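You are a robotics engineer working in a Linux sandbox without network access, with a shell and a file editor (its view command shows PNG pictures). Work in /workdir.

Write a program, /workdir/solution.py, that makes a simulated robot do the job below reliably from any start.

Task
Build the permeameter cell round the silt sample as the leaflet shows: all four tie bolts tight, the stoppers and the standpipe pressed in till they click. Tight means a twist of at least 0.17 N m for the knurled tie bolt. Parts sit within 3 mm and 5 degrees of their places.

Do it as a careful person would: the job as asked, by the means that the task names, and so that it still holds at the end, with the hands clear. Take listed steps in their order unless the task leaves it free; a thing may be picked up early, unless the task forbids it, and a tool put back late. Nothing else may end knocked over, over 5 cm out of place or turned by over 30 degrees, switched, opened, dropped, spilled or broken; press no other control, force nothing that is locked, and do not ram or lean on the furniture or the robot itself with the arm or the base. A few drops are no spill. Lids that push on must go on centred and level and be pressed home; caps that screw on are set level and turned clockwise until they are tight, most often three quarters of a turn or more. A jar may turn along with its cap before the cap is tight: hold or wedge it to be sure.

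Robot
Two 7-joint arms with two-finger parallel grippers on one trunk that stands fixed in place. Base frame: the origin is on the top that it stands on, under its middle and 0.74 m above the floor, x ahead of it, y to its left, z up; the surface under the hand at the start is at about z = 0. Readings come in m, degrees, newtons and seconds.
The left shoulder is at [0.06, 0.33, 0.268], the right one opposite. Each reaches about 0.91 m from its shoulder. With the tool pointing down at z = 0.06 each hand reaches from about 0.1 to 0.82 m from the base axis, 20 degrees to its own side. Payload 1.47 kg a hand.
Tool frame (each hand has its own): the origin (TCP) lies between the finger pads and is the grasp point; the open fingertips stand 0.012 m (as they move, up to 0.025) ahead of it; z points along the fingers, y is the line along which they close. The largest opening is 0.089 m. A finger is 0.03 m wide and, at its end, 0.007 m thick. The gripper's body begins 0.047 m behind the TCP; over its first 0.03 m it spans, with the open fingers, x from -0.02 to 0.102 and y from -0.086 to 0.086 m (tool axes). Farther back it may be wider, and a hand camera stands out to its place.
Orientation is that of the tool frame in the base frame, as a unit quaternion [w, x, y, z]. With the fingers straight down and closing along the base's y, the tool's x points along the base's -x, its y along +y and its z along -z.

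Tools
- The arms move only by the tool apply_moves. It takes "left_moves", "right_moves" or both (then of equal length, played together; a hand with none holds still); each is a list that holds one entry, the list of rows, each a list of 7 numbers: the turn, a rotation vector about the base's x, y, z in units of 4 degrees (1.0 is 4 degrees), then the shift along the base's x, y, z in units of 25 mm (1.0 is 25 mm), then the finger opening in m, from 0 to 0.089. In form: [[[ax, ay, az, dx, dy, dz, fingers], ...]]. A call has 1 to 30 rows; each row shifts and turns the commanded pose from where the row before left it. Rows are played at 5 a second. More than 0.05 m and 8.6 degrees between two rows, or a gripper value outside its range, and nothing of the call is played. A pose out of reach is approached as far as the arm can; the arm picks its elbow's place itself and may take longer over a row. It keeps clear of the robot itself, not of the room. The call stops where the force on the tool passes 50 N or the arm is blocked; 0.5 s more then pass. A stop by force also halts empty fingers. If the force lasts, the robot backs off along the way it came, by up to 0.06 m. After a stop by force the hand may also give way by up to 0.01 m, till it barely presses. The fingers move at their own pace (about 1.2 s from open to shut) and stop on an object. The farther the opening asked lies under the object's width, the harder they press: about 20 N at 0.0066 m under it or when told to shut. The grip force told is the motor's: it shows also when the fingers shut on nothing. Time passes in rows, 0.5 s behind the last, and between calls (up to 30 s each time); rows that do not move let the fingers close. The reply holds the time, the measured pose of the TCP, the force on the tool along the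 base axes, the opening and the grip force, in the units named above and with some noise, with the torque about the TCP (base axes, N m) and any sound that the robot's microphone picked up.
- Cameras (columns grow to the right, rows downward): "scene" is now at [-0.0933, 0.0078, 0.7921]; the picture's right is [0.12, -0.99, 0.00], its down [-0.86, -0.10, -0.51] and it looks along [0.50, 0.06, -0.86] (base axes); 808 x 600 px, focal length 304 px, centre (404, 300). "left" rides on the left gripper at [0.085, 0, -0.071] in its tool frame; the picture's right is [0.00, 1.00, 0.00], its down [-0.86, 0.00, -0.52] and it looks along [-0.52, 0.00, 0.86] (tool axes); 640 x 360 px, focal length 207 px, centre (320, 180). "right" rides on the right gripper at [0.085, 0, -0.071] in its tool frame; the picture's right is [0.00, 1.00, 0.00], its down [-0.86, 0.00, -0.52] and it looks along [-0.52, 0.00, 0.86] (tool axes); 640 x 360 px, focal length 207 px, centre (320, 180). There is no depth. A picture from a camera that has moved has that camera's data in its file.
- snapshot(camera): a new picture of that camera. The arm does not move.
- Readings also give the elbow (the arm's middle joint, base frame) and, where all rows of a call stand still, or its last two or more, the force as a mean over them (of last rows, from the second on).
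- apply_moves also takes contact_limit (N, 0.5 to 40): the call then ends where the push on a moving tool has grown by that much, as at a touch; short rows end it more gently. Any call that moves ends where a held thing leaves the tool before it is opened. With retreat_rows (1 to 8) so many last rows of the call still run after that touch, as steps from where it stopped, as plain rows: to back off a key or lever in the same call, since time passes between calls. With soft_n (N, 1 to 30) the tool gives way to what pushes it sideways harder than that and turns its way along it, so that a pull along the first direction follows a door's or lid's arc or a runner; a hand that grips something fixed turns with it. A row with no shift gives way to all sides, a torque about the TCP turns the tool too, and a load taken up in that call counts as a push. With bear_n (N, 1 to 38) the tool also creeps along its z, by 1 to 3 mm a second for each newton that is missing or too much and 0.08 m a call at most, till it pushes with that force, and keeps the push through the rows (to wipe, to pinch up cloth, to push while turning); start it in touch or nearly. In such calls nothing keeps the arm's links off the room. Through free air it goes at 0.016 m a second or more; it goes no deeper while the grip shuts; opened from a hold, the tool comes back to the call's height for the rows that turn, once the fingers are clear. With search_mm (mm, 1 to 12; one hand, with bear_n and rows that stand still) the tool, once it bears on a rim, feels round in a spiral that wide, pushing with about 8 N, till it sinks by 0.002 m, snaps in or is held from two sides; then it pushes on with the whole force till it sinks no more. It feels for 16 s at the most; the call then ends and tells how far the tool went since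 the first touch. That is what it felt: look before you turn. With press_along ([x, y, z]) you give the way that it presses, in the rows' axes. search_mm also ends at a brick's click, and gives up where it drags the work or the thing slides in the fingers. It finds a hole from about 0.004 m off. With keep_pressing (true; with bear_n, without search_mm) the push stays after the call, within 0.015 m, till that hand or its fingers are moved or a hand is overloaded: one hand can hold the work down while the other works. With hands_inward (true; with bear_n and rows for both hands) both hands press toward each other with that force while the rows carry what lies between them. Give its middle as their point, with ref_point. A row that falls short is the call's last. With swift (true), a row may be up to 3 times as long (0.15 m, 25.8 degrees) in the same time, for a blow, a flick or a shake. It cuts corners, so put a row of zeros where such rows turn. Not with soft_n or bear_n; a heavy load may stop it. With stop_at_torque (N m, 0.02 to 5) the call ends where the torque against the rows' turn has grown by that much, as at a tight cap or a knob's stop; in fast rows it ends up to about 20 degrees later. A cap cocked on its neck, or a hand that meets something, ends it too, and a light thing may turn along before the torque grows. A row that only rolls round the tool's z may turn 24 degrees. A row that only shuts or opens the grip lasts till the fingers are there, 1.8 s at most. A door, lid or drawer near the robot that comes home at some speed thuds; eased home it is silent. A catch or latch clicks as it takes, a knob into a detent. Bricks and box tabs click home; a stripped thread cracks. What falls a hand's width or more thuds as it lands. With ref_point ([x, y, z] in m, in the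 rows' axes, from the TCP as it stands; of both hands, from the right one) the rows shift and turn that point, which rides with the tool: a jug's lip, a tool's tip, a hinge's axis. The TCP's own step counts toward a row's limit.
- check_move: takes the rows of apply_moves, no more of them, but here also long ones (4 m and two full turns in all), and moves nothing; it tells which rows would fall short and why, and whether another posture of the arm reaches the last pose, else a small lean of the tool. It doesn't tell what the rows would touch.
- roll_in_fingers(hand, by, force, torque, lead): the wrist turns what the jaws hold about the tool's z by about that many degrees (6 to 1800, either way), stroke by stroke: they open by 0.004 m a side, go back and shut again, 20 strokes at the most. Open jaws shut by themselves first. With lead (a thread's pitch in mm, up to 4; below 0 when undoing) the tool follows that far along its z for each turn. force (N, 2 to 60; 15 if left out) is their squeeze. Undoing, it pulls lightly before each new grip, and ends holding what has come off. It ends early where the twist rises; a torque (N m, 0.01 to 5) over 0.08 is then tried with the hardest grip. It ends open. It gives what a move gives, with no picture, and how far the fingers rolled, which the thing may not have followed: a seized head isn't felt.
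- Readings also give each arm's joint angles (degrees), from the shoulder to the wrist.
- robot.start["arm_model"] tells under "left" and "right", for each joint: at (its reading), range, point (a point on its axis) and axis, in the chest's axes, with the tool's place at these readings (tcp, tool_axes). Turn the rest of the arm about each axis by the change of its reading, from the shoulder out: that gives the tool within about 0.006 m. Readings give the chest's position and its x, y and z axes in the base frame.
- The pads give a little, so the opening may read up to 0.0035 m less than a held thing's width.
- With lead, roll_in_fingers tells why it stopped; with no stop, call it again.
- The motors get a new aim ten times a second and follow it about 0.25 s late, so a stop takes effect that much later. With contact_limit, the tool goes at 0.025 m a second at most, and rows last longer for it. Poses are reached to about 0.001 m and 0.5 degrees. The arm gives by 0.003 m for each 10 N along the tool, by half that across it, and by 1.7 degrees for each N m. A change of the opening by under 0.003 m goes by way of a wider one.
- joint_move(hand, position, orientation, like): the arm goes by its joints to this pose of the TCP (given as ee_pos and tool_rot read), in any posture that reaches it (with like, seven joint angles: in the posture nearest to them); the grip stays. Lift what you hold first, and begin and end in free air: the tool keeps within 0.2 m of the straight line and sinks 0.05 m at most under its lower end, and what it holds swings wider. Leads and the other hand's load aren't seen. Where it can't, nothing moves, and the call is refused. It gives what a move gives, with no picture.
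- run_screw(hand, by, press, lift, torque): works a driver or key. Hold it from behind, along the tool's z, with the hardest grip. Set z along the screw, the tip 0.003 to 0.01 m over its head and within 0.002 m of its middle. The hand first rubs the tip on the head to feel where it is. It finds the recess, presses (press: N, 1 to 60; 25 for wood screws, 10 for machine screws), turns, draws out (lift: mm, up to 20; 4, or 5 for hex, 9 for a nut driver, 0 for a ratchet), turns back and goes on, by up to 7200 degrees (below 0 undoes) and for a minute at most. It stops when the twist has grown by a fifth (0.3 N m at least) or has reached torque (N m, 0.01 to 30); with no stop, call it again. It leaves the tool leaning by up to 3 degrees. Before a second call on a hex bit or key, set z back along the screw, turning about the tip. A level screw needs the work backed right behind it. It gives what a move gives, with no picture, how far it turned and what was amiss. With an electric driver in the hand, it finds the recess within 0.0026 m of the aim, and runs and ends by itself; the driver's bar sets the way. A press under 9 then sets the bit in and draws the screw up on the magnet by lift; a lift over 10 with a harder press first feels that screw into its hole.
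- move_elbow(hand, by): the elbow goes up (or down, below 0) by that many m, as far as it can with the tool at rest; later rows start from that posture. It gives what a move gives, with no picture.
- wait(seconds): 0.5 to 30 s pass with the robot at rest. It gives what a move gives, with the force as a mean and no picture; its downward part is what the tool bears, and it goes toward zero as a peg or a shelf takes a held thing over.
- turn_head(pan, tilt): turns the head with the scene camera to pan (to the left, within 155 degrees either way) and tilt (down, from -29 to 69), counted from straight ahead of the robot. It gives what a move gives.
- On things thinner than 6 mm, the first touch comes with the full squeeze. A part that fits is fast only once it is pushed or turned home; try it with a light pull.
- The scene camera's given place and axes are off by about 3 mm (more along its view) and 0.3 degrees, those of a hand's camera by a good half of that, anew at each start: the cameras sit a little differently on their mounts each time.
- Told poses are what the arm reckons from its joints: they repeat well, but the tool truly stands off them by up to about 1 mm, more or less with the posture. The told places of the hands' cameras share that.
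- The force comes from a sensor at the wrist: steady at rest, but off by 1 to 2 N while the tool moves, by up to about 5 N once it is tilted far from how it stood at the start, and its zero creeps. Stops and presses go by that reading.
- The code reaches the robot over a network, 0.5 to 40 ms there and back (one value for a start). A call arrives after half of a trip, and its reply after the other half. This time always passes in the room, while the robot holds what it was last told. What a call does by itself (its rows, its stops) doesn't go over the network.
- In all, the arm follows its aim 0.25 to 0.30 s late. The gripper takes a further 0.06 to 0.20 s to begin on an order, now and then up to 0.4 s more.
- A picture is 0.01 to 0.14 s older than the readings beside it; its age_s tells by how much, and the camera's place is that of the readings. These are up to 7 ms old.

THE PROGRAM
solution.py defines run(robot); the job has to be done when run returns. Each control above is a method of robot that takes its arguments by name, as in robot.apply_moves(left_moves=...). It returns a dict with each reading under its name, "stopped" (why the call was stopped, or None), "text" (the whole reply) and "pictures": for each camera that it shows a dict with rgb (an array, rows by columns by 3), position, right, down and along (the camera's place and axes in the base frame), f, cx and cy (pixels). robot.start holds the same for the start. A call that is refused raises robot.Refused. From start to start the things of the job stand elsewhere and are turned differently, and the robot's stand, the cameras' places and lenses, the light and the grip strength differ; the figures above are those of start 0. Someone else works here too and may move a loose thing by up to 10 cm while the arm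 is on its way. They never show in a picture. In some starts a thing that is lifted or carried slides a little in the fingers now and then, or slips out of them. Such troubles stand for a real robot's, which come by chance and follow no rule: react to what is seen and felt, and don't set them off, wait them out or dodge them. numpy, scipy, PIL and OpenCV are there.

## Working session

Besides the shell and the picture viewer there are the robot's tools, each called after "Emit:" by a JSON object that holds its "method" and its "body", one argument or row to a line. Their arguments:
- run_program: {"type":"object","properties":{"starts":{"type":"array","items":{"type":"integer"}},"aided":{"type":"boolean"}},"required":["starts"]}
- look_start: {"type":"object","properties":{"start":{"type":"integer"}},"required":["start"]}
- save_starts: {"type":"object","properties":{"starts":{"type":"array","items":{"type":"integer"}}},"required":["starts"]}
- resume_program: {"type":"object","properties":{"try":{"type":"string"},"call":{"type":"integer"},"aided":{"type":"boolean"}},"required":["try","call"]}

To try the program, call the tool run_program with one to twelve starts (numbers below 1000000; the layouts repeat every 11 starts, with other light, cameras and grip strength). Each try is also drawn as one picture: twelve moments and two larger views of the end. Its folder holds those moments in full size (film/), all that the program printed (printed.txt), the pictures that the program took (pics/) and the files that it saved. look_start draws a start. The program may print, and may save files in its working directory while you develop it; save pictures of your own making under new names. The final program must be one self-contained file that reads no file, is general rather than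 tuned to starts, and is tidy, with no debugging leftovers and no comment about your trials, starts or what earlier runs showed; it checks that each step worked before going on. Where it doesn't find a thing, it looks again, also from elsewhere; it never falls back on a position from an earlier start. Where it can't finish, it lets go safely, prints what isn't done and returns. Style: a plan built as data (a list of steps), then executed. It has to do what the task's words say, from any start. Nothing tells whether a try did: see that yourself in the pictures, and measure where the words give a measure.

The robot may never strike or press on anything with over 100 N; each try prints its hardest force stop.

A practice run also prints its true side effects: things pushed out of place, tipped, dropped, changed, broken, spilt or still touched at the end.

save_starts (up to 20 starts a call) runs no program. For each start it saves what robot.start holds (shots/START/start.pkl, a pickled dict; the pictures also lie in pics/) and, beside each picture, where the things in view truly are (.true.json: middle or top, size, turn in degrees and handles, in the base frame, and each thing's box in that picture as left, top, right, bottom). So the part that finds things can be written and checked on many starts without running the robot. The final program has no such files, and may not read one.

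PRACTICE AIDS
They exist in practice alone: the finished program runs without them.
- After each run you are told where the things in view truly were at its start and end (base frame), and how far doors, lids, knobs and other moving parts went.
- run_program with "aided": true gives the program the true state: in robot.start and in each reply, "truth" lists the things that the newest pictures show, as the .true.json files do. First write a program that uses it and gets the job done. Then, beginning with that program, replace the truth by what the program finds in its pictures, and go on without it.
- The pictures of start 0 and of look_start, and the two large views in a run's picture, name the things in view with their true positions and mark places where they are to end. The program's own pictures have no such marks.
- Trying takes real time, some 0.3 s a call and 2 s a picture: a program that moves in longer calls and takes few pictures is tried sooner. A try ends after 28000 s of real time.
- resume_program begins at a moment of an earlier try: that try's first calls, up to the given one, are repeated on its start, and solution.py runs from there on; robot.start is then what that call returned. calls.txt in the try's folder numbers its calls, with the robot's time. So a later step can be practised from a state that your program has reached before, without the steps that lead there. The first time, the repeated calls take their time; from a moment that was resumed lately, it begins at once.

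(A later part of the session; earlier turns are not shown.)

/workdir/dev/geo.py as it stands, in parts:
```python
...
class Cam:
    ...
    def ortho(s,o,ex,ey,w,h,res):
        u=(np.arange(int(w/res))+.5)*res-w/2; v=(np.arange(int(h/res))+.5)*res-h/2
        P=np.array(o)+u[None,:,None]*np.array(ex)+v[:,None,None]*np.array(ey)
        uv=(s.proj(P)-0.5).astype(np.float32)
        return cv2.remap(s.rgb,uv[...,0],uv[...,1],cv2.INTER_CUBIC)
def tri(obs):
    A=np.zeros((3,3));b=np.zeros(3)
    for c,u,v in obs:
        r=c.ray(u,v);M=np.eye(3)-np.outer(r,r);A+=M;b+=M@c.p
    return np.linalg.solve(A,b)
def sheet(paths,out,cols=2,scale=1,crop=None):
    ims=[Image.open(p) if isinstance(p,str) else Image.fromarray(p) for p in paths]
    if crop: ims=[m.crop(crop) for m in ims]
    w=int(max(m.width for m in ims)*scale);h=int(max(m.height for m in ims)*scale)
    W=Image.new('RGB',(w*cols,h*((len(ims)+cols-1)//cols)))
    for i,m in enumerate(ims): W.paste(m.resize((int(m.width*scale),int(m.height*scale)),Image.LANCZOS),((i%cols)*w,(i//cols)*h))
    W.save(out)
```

View /tmp/a.png

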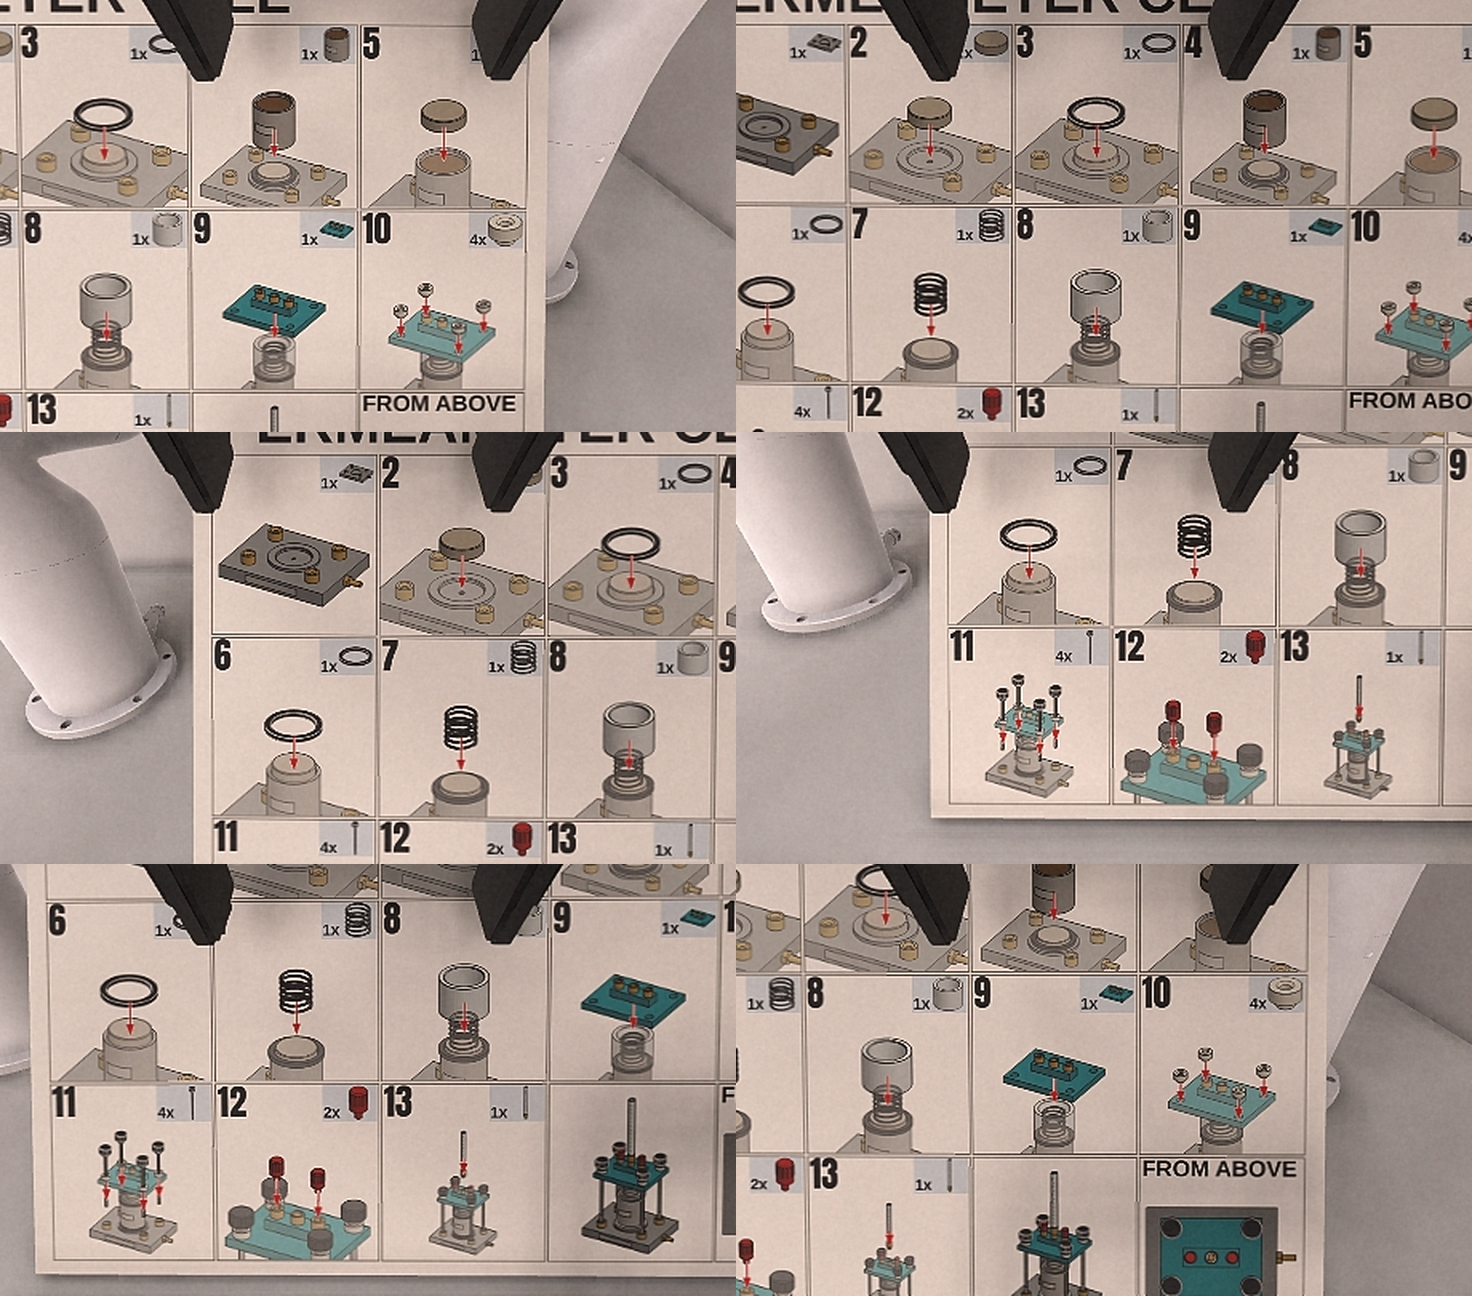

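View /tmp/b.png

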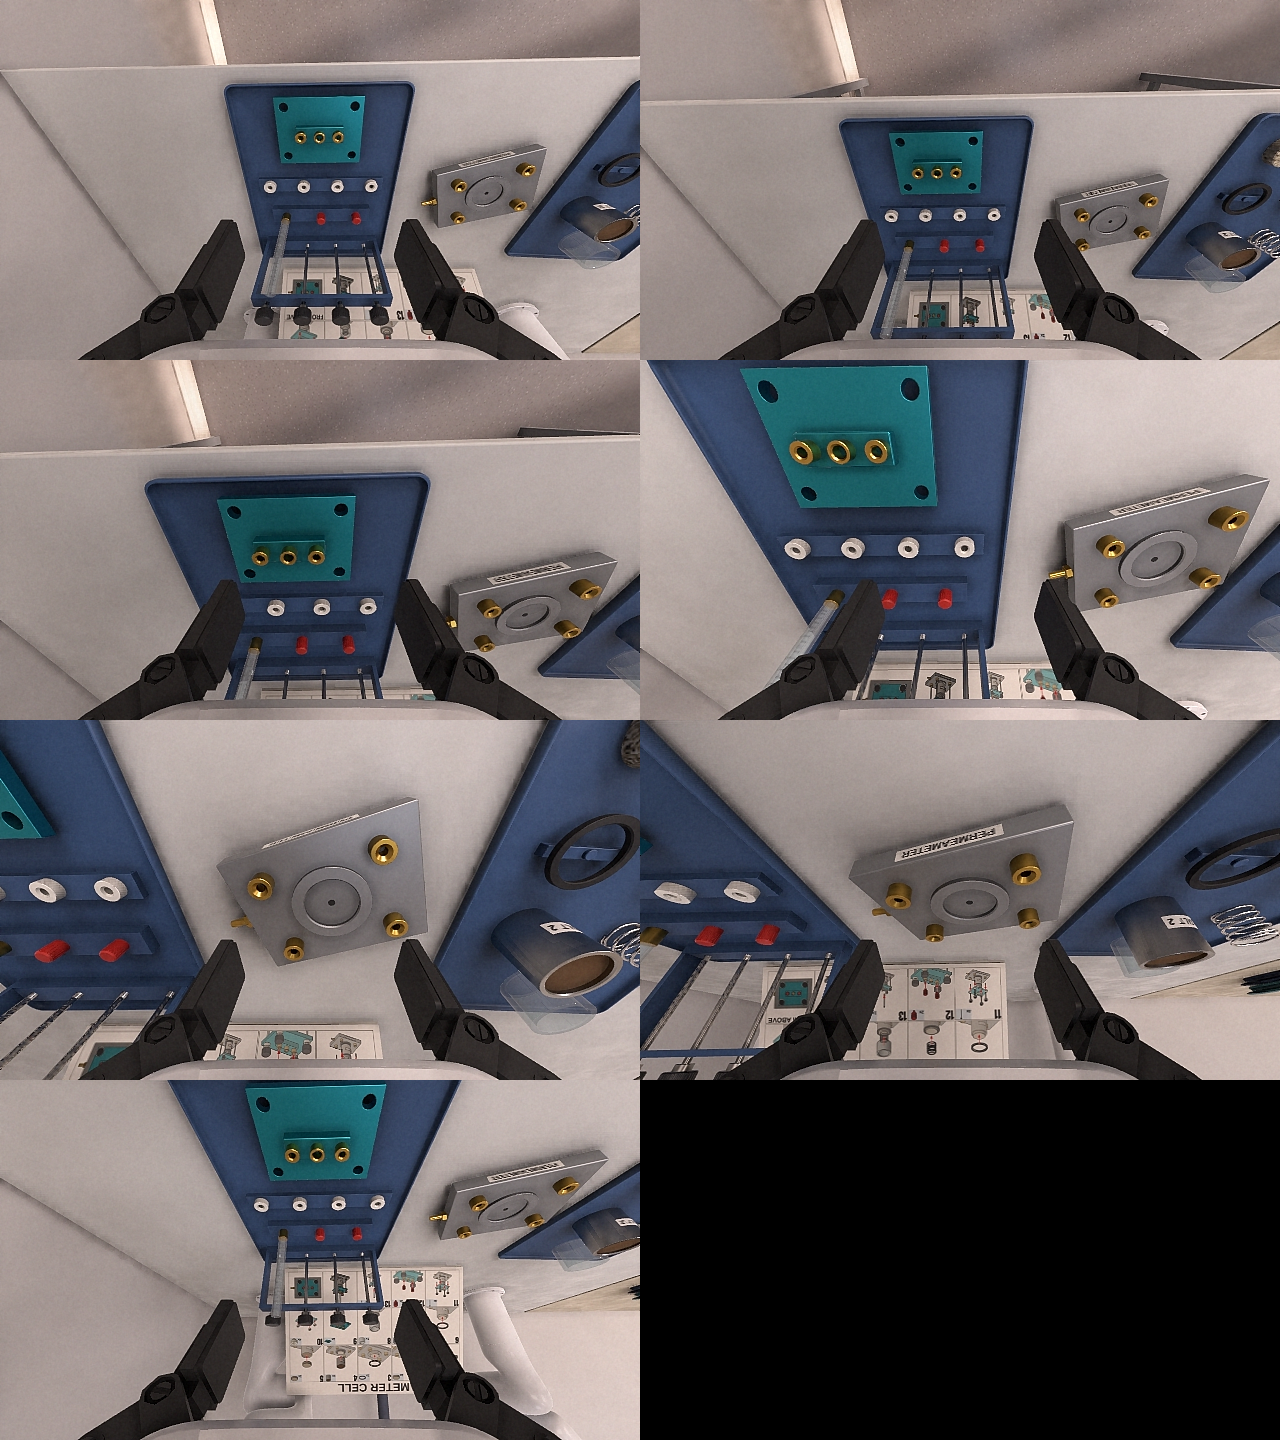

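View /tmp/c.png

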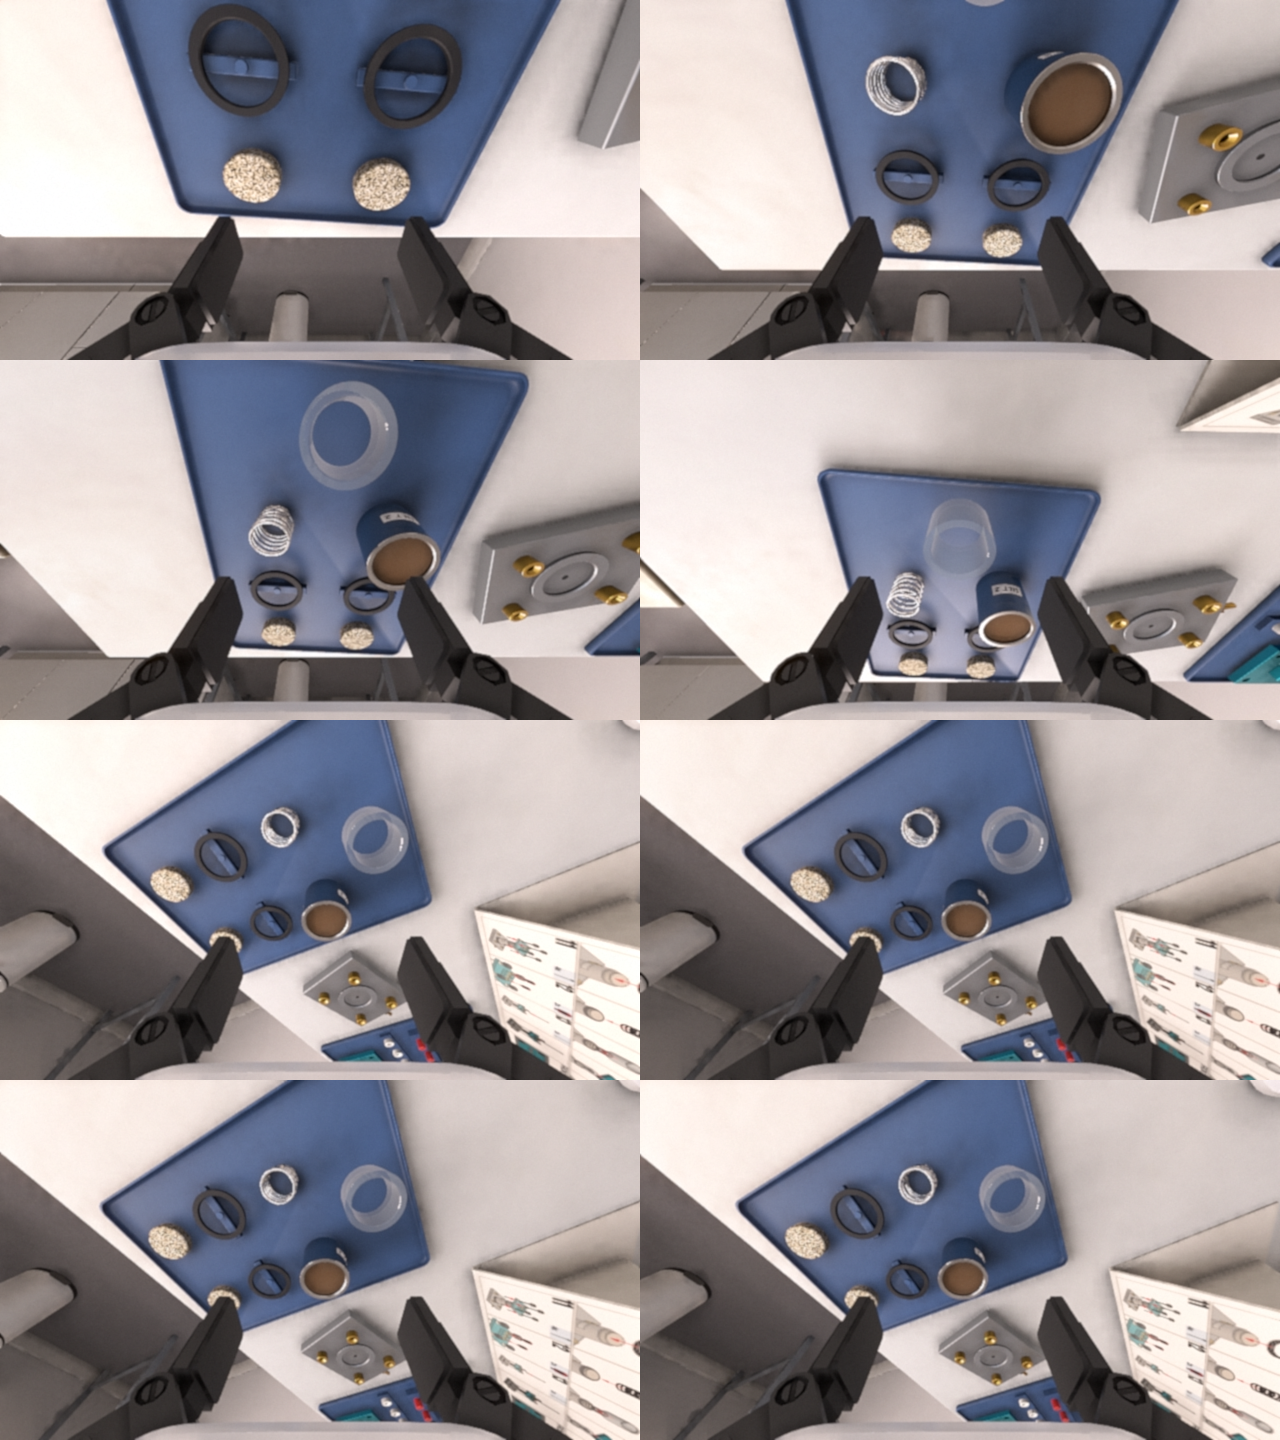

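```bash
cd /workdir/dev; python3 -c "
from geo import *
D='../runs/003_start0/pics/'
def cr(n,box,s): 
    m=Image.open(D+n+'.png').convert('RGB').crop(box); return np.array(m.resize((m.width*s,m.height*s),Image.BICUBIC))
sheet([cr('031_left',(210,60,440,260),3),cr('034_left',(200,70,450,240),3),cr('028_left',(90,0,340,160),3),cr('028_left',(120,160,370,300),3),cr('041_right',(170,0,320,130),4),cr('031_left',(480,70,640,300),3)],'/tmp/a.png',2)
"
```

```text
(no output)
```

View /tmp/a.png

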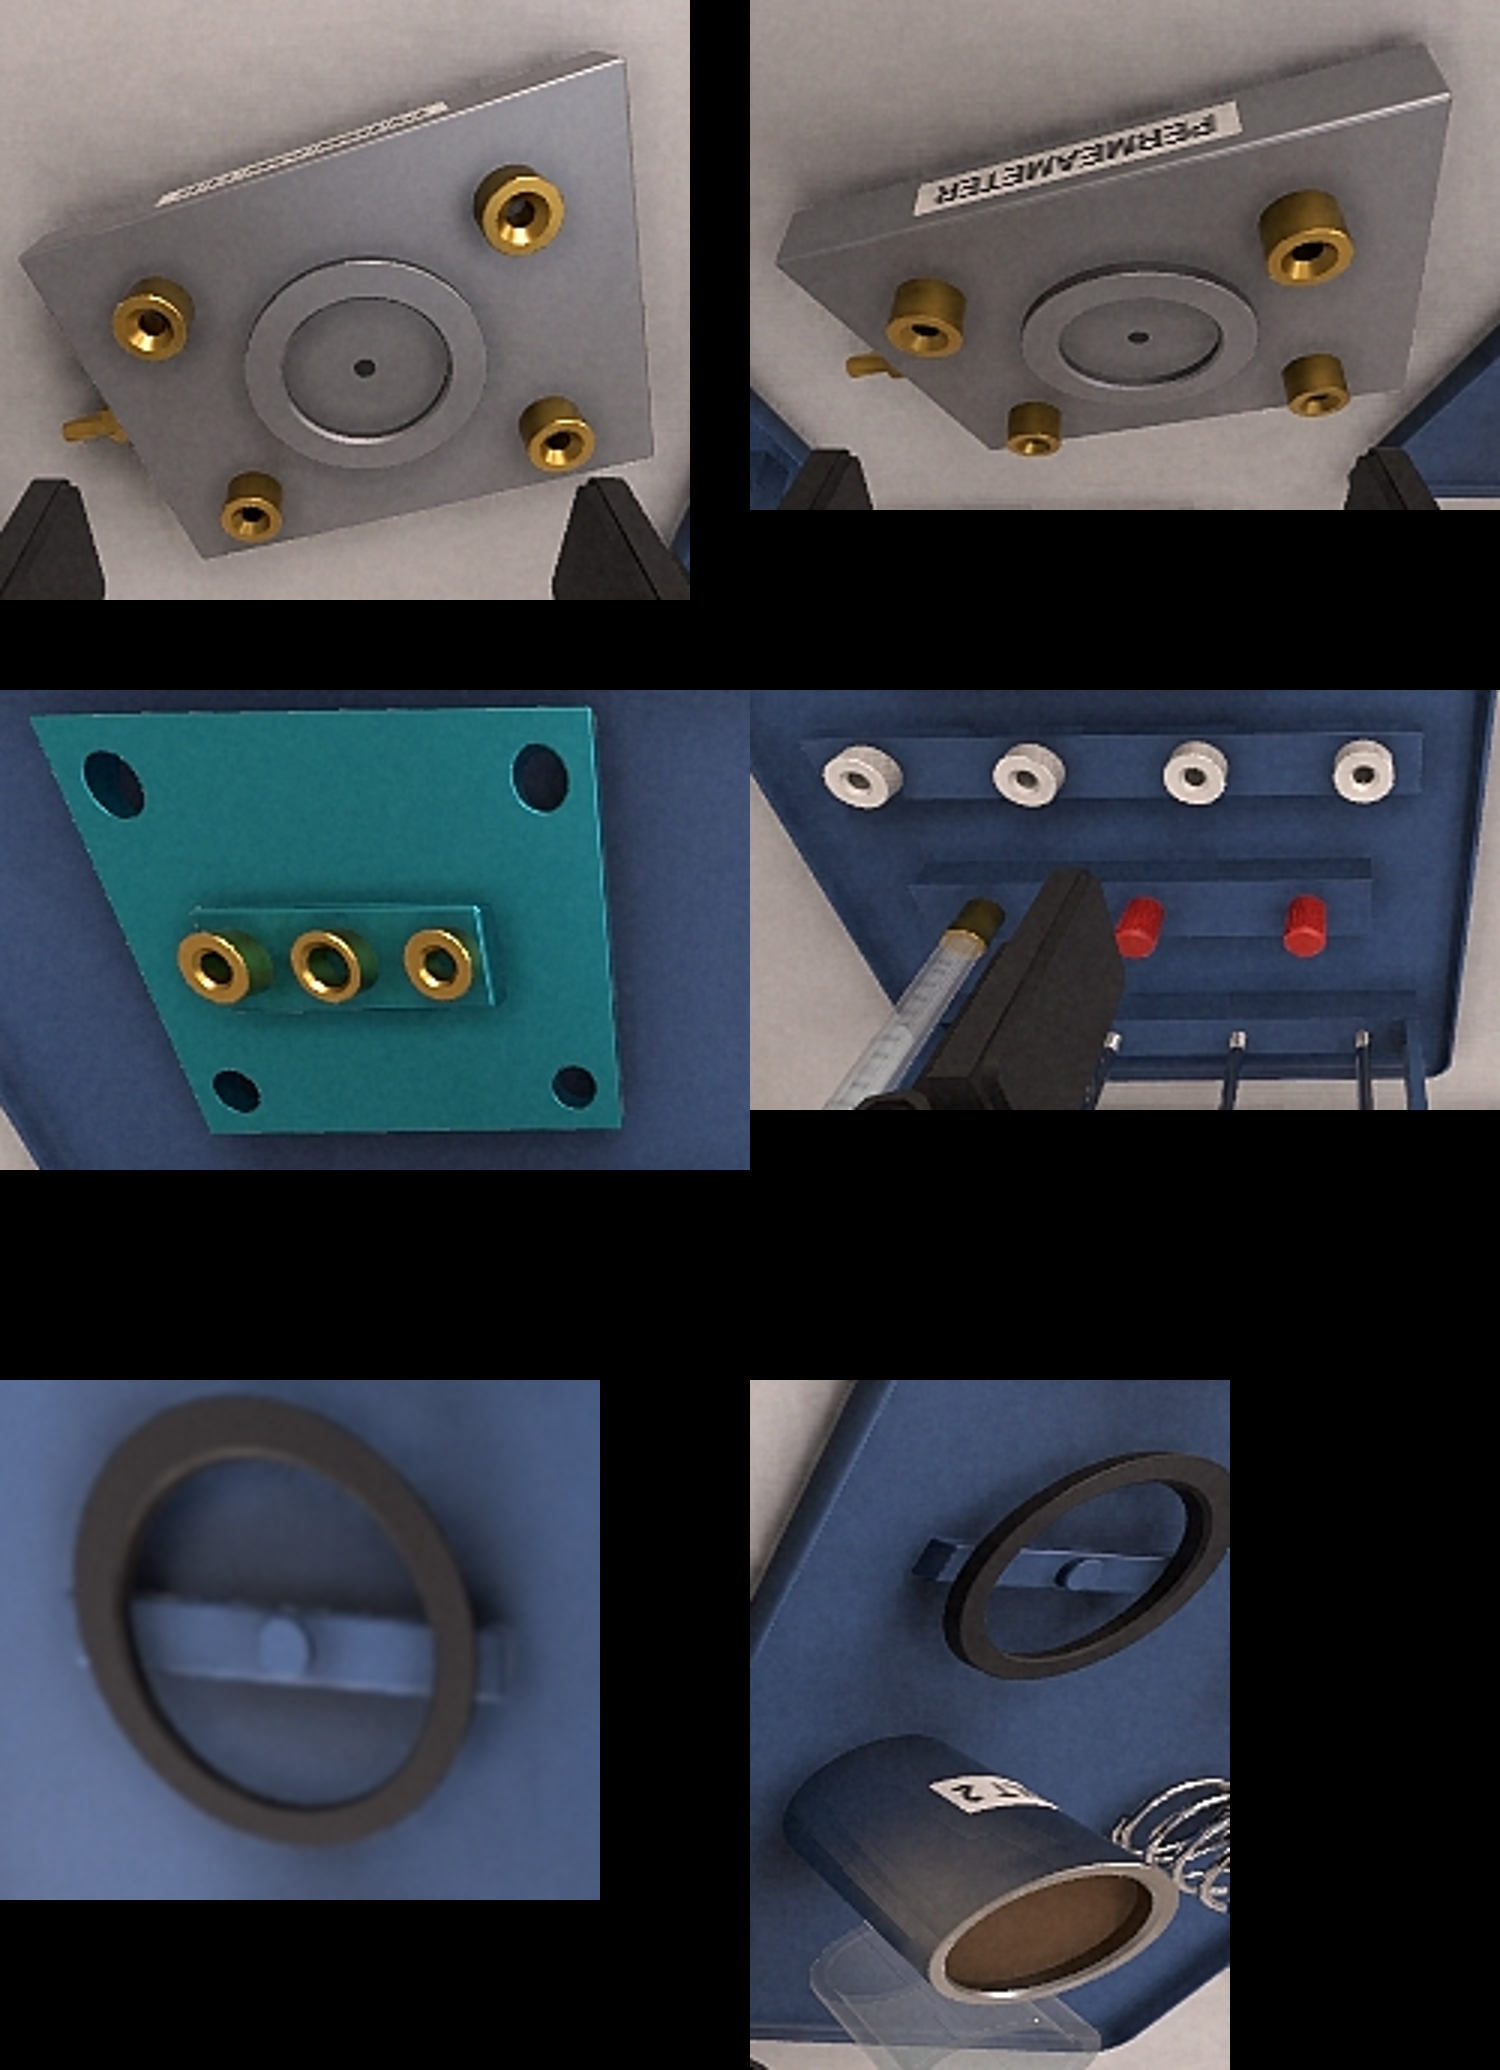

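```bash
cd /workdir/dev; cat >> geo.py <<'EOF'
def grid(img,res,step=0.01,w=None,h=None,label=None):
    img=np.ascontiguousarray(img); H,W=img.shape[:2]
    for k in range(-30,31):
        x=int(round(W/2+k*step/res)); y=int(round(H/2+k*step/res))
        c=(255,255,0) if k==0 else (0,255,0)
        ov=img.copy(); cv2.line(ov,(x,0),(x,H),c,1); cv2.line(ov,(0,y),(W,y),c,1)
        img=cv2.addWeighted(ov,0.3,img,0.7,0)
    if label: cv2.putText(img,label,(5,15),0,0.5,(255,255,255),1)
    return img
def axes(yaw):
    a=np.radians(yaw); return np.array([np.cos(a),np.sin(a),0]),np.array([np.sin(a),-np.cos(a),0])
EOF
python3 -c "
from geo import *
D='../runs/003_start0/pics/'
a=Cam(D+'031_left');b=Cam(D+'034_left');c=Cam(D+'028_left');d=Cam(D+'026_left');e=Cam(D+'037_left');f=Cam(D+'021_left')
np.set_printoptions(precision=4,suppress=True)
A=lambda x,y:(a,210+x/3,60+y/3)
B=lambda x,y:(b,200+(x-750)/3,70+y/3)
print('hole',tri([A(365,368),B(1138,337)]))
print('corners',tri([A(625,60),B(1450,95)]),tri([A(20,260),B(777,262)]),tri([A(206,558),B(990,449)]),tri([A(654,456),B(1402,390)]))
ex,ey=axes(107)
o=[grid(a.ortho([0.477,-0.078,z],ex,ey,0.18,0.13,0.00025),0.00025,label=str(z)) for z in (0.02,0.023,0.033)]
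ex,ey=axes(90)
o+=[grid(c.ortho([0.583,0.177,z],ex,ey,0.18,0.13,0.00025),0.00025,label=str(z)) for z in (0.014,0.03,0.041)]
sheet(o,'/tmp/a.png',2)
"
```

```text
hole [ 0.4768 -0.088   0.022 ]
corners [ 0.5513 -0.1428  0.02  ] [ 0.5089 -0.0013  0.0201] [ 0.4036 -0.035   0.0224] [ 0.4457 -0.1732  0.0233]
```

View /tmp/a.png

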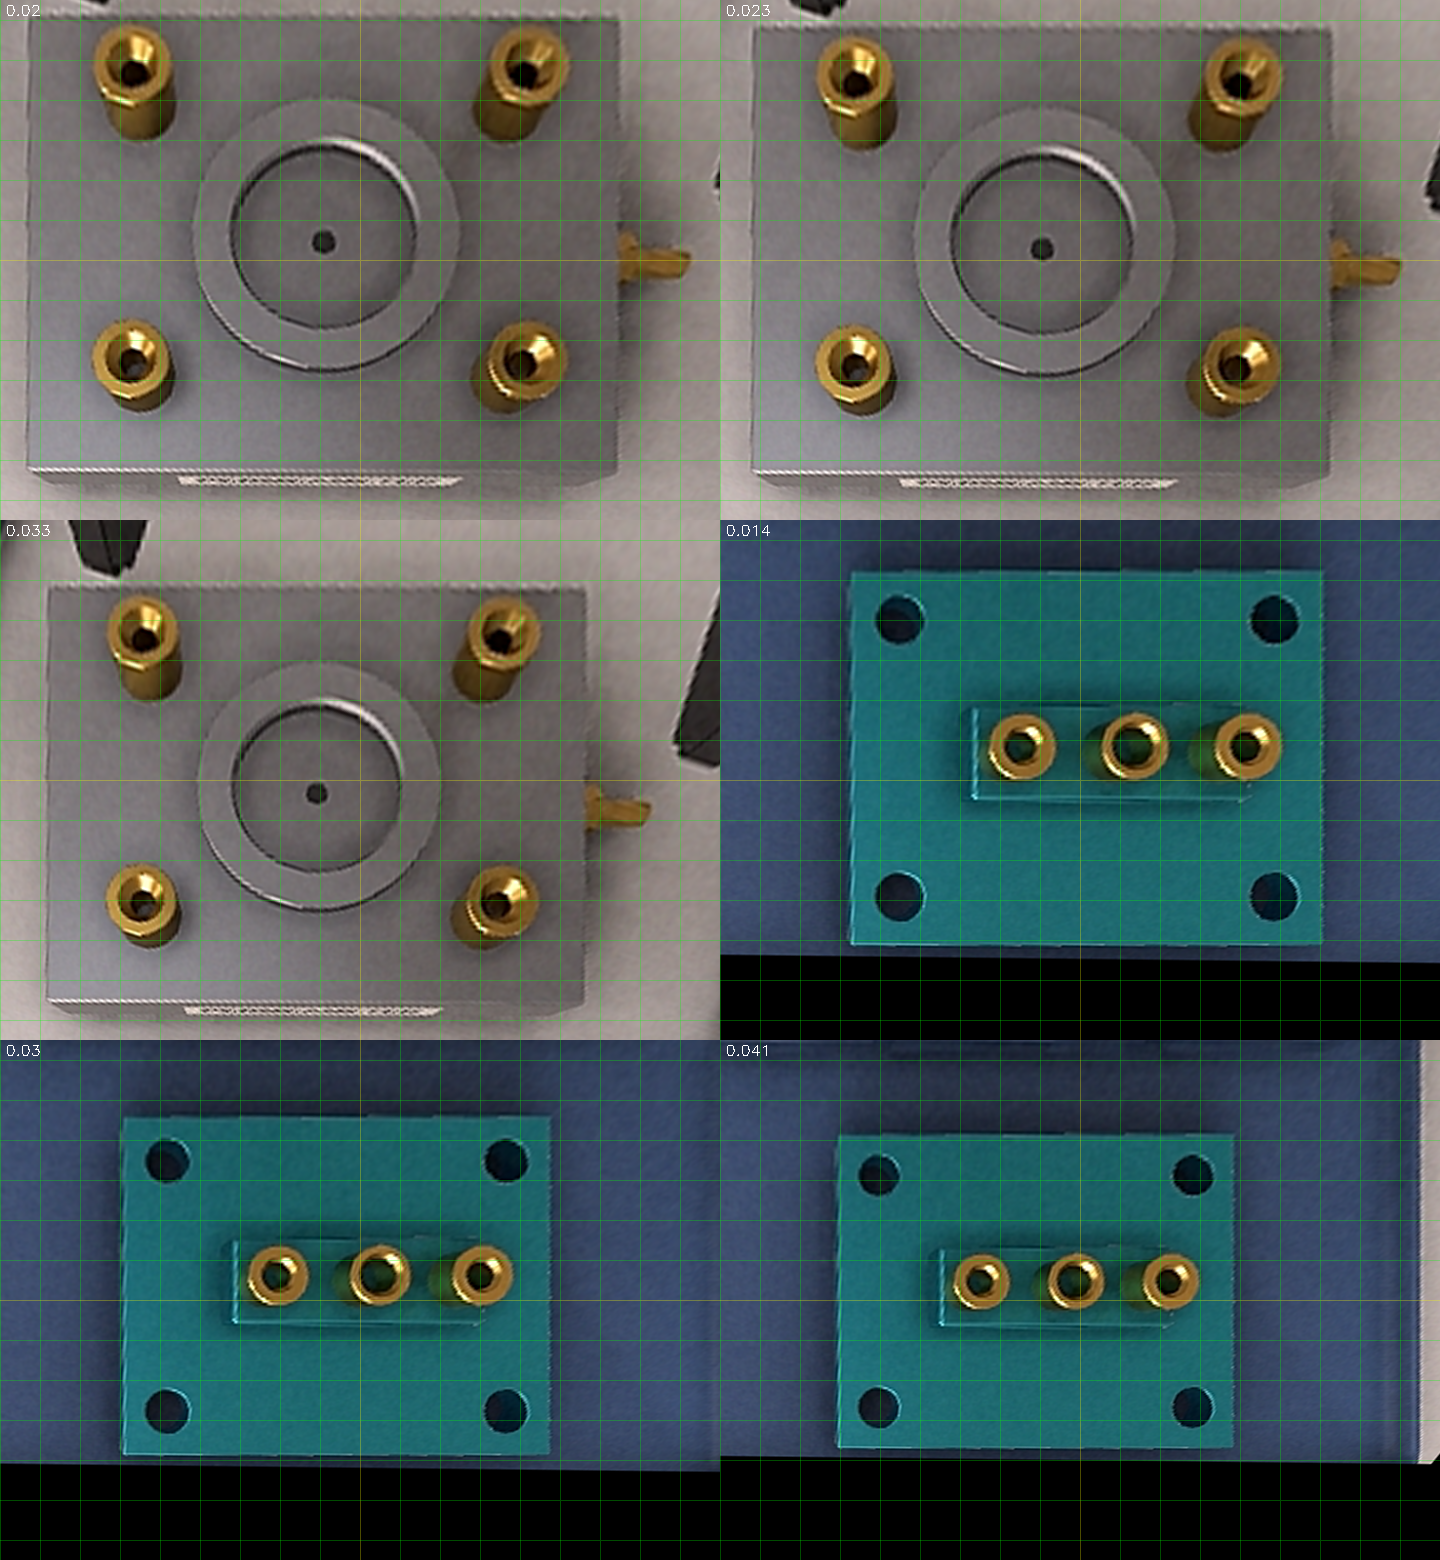

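```bash
cd /workdir/dev; python3 -c "
from geo import *
sheet([f'../shots/{s}/pics/000_right.png' for s in range(1,11)]+[f'../shots/{s}/pics/000_left.png' for s in (1,3,5,6,10)],'/tmp/a.png',3,0.8)
for s in range(11):
  print(s,[round(float(cv2.Laplacian(np.array(Image.open(f'../shots/{s}/pics/000_{c}.png').convert('L')),cv2.CV_32F).std()),1) for c in ('left','right','scene')])
"
```

```text
0 [39.2, 8.2, 14.6]
1 [19.2, 32.1, 20.7]
2 [14.6, 16.5, 14.3]
3 [12.7, 28.6, 33.6]
4 [30.1, 39.7, 33.3]
5 [9.4, 19.4, 28.4]
6 [22.8, 20.2, 17.9]
7 [13.2, 26.6, 28.8]
8 [22.4, 24.4, 32.8]
9 [17.4, 33.2, 26.2]
10 [16.9, 20.3, 25.6]
```

View /tmp/a.png

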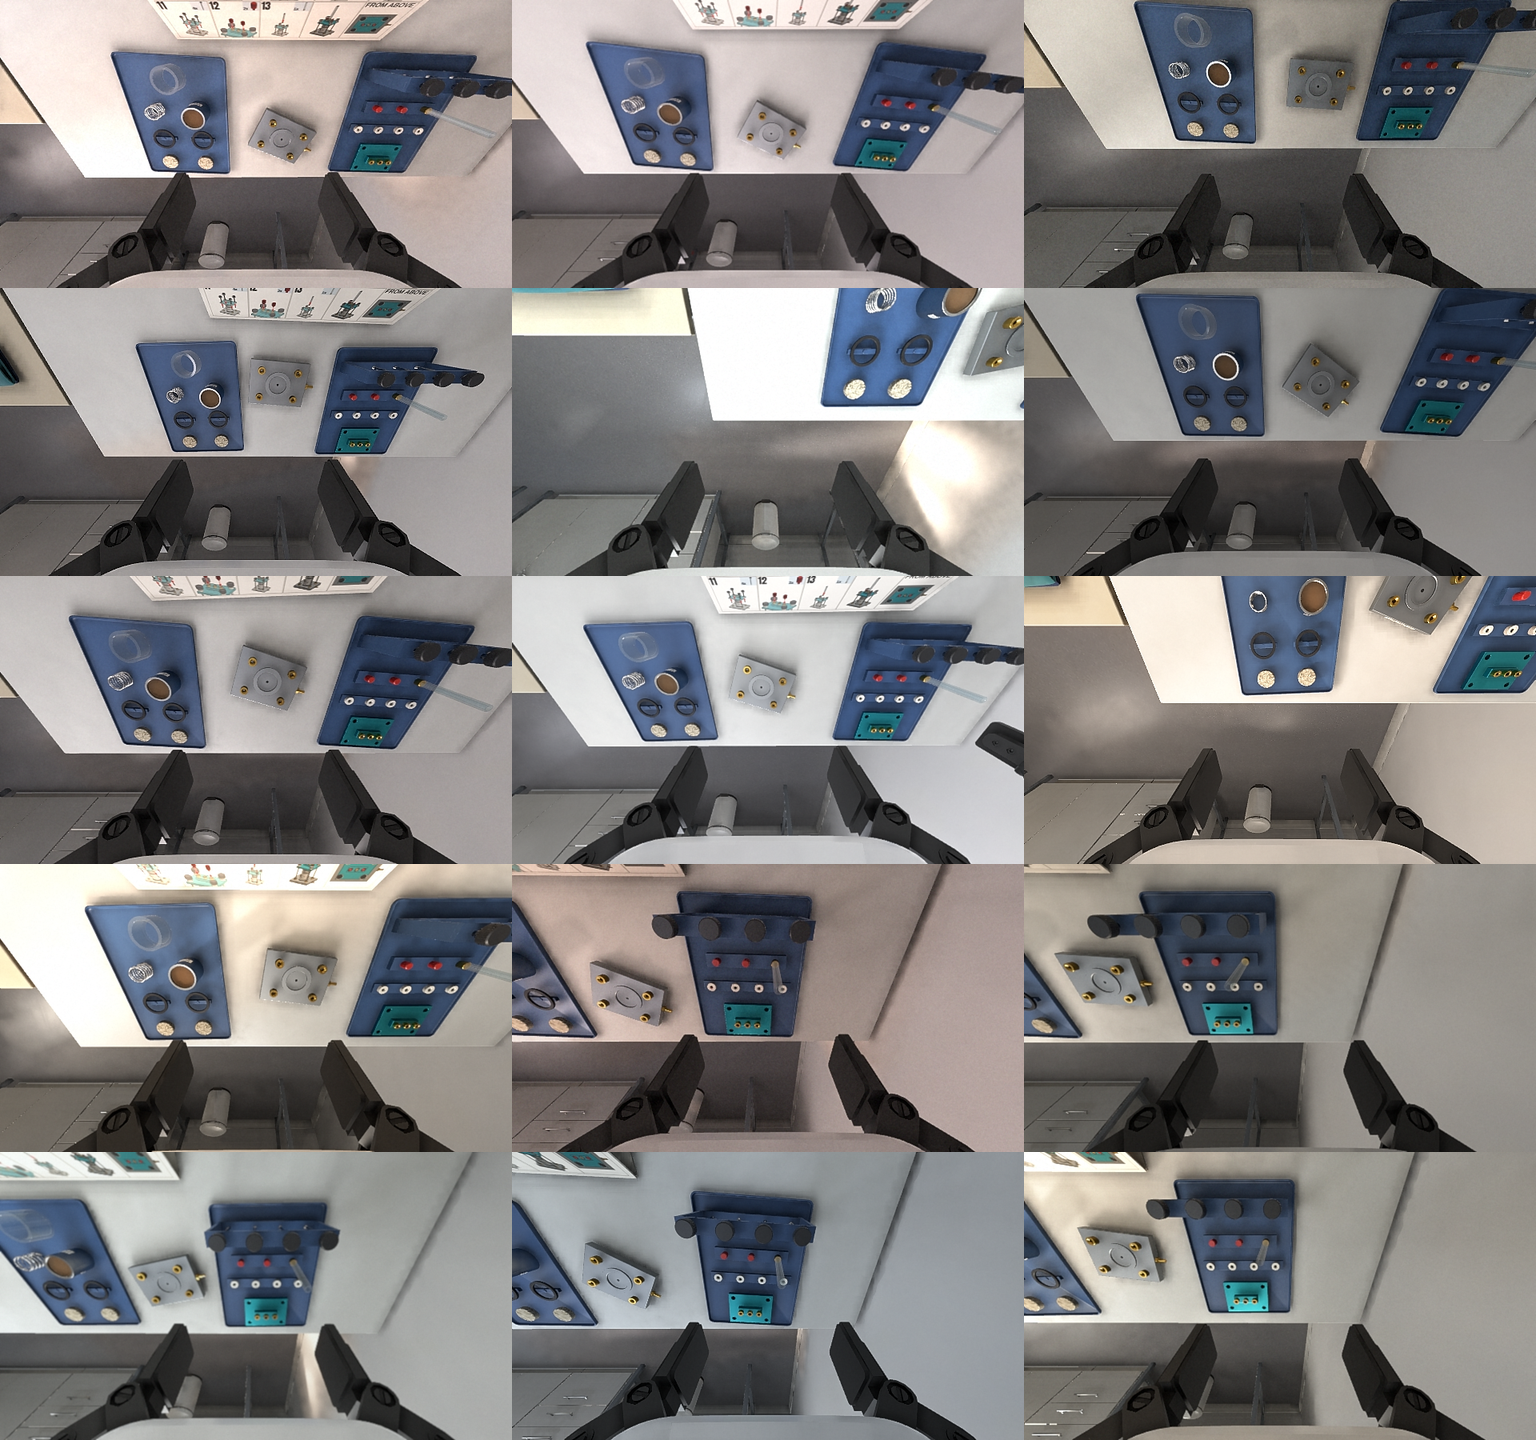

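```bash
cd /workdir; cat > dev/lib1.py <<'EOF'
import numpy as np, time, json
from scipy.spatial.transform import Rotation as Rot
def q2R(q): return Rot.from_quat([q[1],q[2],q[3],q[0]]).as_matrix()
DOWN=np.array([[-1,0,0],[0,1,0],[0,0,-1.]])
def rot(yaw,lean=(0,0)): return Rot.from_rotvec([lean[0],lean[1],0],degrees=True).as_matrix()@Rot.from_euler('z',yaw,degrees=True).as_matrix()@DOWN
CAM=np.array([0.085,0,-0.071]); AL=np.array([-0.5176,0,0.8556])
class Bot:
    def __init__(s,robot):
        s.r=robot; s.last=robot.start; s.n=0; s.log=[]
        s.c={h:np.array([*robot.start[h+'_ee_pos'],0,0,0.]) for h in('left','right')}
        s.g={h:0.089 for h in('left','right')}
    def move(s,h,p=None,yaw=None,lean=None,g=None,step=0.04,astep=8,still=0,**kw):
        a=s.c[h].copy(); b=a.copy()
        if p is not None: b[:3]=p
        if yaw is not None: b[3]=yaw
        if lean is not None: b[4:]=lean
        if g is not None: s.g[h]=g
        n=int(max(1,np.ceil(np.linalg.norm((b-a)[:3])/step),np.ceil((abs(b[3]-a[3])+np.linalg.norm((b-a)[4:]))/astep)))
        P=[a+(b-a)*i/n for i in range(n+1)]+[b]*still
        rows=[[float(x) for x in (*(Rot.from_matrix(rot(v[3],v[4:])@rot(u[3],u[4:]).T).as_rotvec(degrees=True)/4),*((v-u)[:3]/0.025),s.g[h])] for u,v in zip(P,P[1:])]
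        s.c[h]=b
        for i in range(0,len(rows),30):
            s.last=s.r.apply_moves(**{h+'_moves':[rows[i:i+30]]},**kw)
            if s.last['stopped']: print('STOP',s.last['stopped']); s.c[h][:3]=s.last[h+'_ee_pos']; break
        return s.last
    def err(s,h):
        c=s.c[h]; return np.round((np.array(s.last[h+'_ee_pos'])-c[:3])*1000,1), np.round(Rot.from_matrix(q2R(s.last[h+'_tool_rot'])@rot(c[3],c[4:]).T).as_rotvec(degrees=True),2)
    def snap(s,c,tag=''):
        r=s.r.snapshot(camera=c); 
        s.log.append({'tag':tag,'cam':c,'pic':r['pictures'][c],'read':{k:v for k,v in s.last.items() if k not in('pictures','text')}})
        return r['pictures'][c]
    def view(s,h,tgt,dist,yaw,lean=(0,0),tag=''):
        p=np.array(tgt)-rot(yaw,lean)@(CAM+AL*dist)
        s.move(h,p,yaw,lean,still=4); print(tag,h,np.round(p,3),*s.err(h),s.last[h+'_joint angles']); s.snap(h,tag)
    def save(s):
        import pickle; pickle.dump(s.log,open('log.pkl','wb'))
EOF
cat dev/lib1.py > solution.py; cat >> solution.py <<'EOF'
def run(robot):
    t0=time.time()
    b=Bot(robot)
    b.move('left',[0.45,0.3,0.36],180); b.move('right',[0.45,-0.3,0.33],-180)
    b.move('right',[0.5,-0.2,0.2],-180,still=3)
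    b.move('left',[0.5,0.1,0.33],270); b.move('left',[0.5,0.05,0.30],270,(-45,0),still=4)
    b.snap('left','grip_side')
    b.move('right',yaw=-90,still=4); b.snap('left','grip_front89')
    for g in (0.06,0.035,0.02,0.0):
        b.move('right',g=g); b.move('right',still=3); print(g,b.last['right_gripper_width']); b.snap('left',f'grip_front{g}')
    b.move('right',g=0.089)
    b.move('left',[0.5,0.1,0.33],270,(0,0)); b.move('left',[0.45,0.3,0.36],180)
    B=[0.405,-0.074,0.02]
    for yaw,d in ((-180,0.17),(-135,0.17),(-90,0.17),(-45,0.17),(0,0.2),(-180,0.25),(-225,0.2),(-270,0.2)):
        b.view('right',B,d,yaw,tag='base')
    b.move('right',[0.45,-0.2,0.2],-180)
    for T,d,yaw in (([0.59,-0.3,0.01],0.16,-180),([0.52,-0.3,0.01],0.16,-180),([0.43,-0.3,0.03],0.17,-180),([0.36,-0.3,0.03],0.19,-180),([0.36,-0.32,0.03],0.19,-90),([0.43,-0.33,0.03],0.19,-90),([0.55,-0.33,0.01],0.18,-90)):
        b.view('right',T,d,yaw,tag='rt')
    b.move('right',[0.5,-0.4,0.2],-270)
    for T,d in (([0.55,-0.35,0.01],0.17),([0.4,-0.35,0.03],0.18)):
        b.view('right',T,d,-270,(35,0),tag='rtside')
    b.move('right',[0.45,-0.4,0.3],-180,(0,0))
    b.view('left',[0.50,0.19,0.01],0.33,180,tag='lt')
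    b.view('left',[0.585,0.19,0.02],0.16,180,tag='lt')
    b.view('left',[0.52,0.13,0.02],0.18,180,tag='lt')
    b.view('left',[0.585,0.19,0.02],0.17,180,(0,30),tag='lt')
    b.view('left',[0.44,0.19,0.08],0.28,180,(0,35),tag='lt')
    b.move('left',[0.55,0.2,0.3],180,(0,0))
    b.view('left',[0.40,0.19,0.14],0.2,180,tag='lt')
    b.view('left',[0.40,0.19,0.14],0.2,90,tag='lt')
    b.view('left',[0.40,0.22,0.14],0.2,270,tag='lt')
    b.move('left',[0.48,0.40,0.25],270)
    b.view('left',[0.46,0.25,0.05],0.24,270,(-35,0),tag='ltside')
    b.move('left',[0.48,0.40,0.3],180,(0,0))
    b.save(); print('real',time.time()-t0)
EOF
```

```text
(no output)
```

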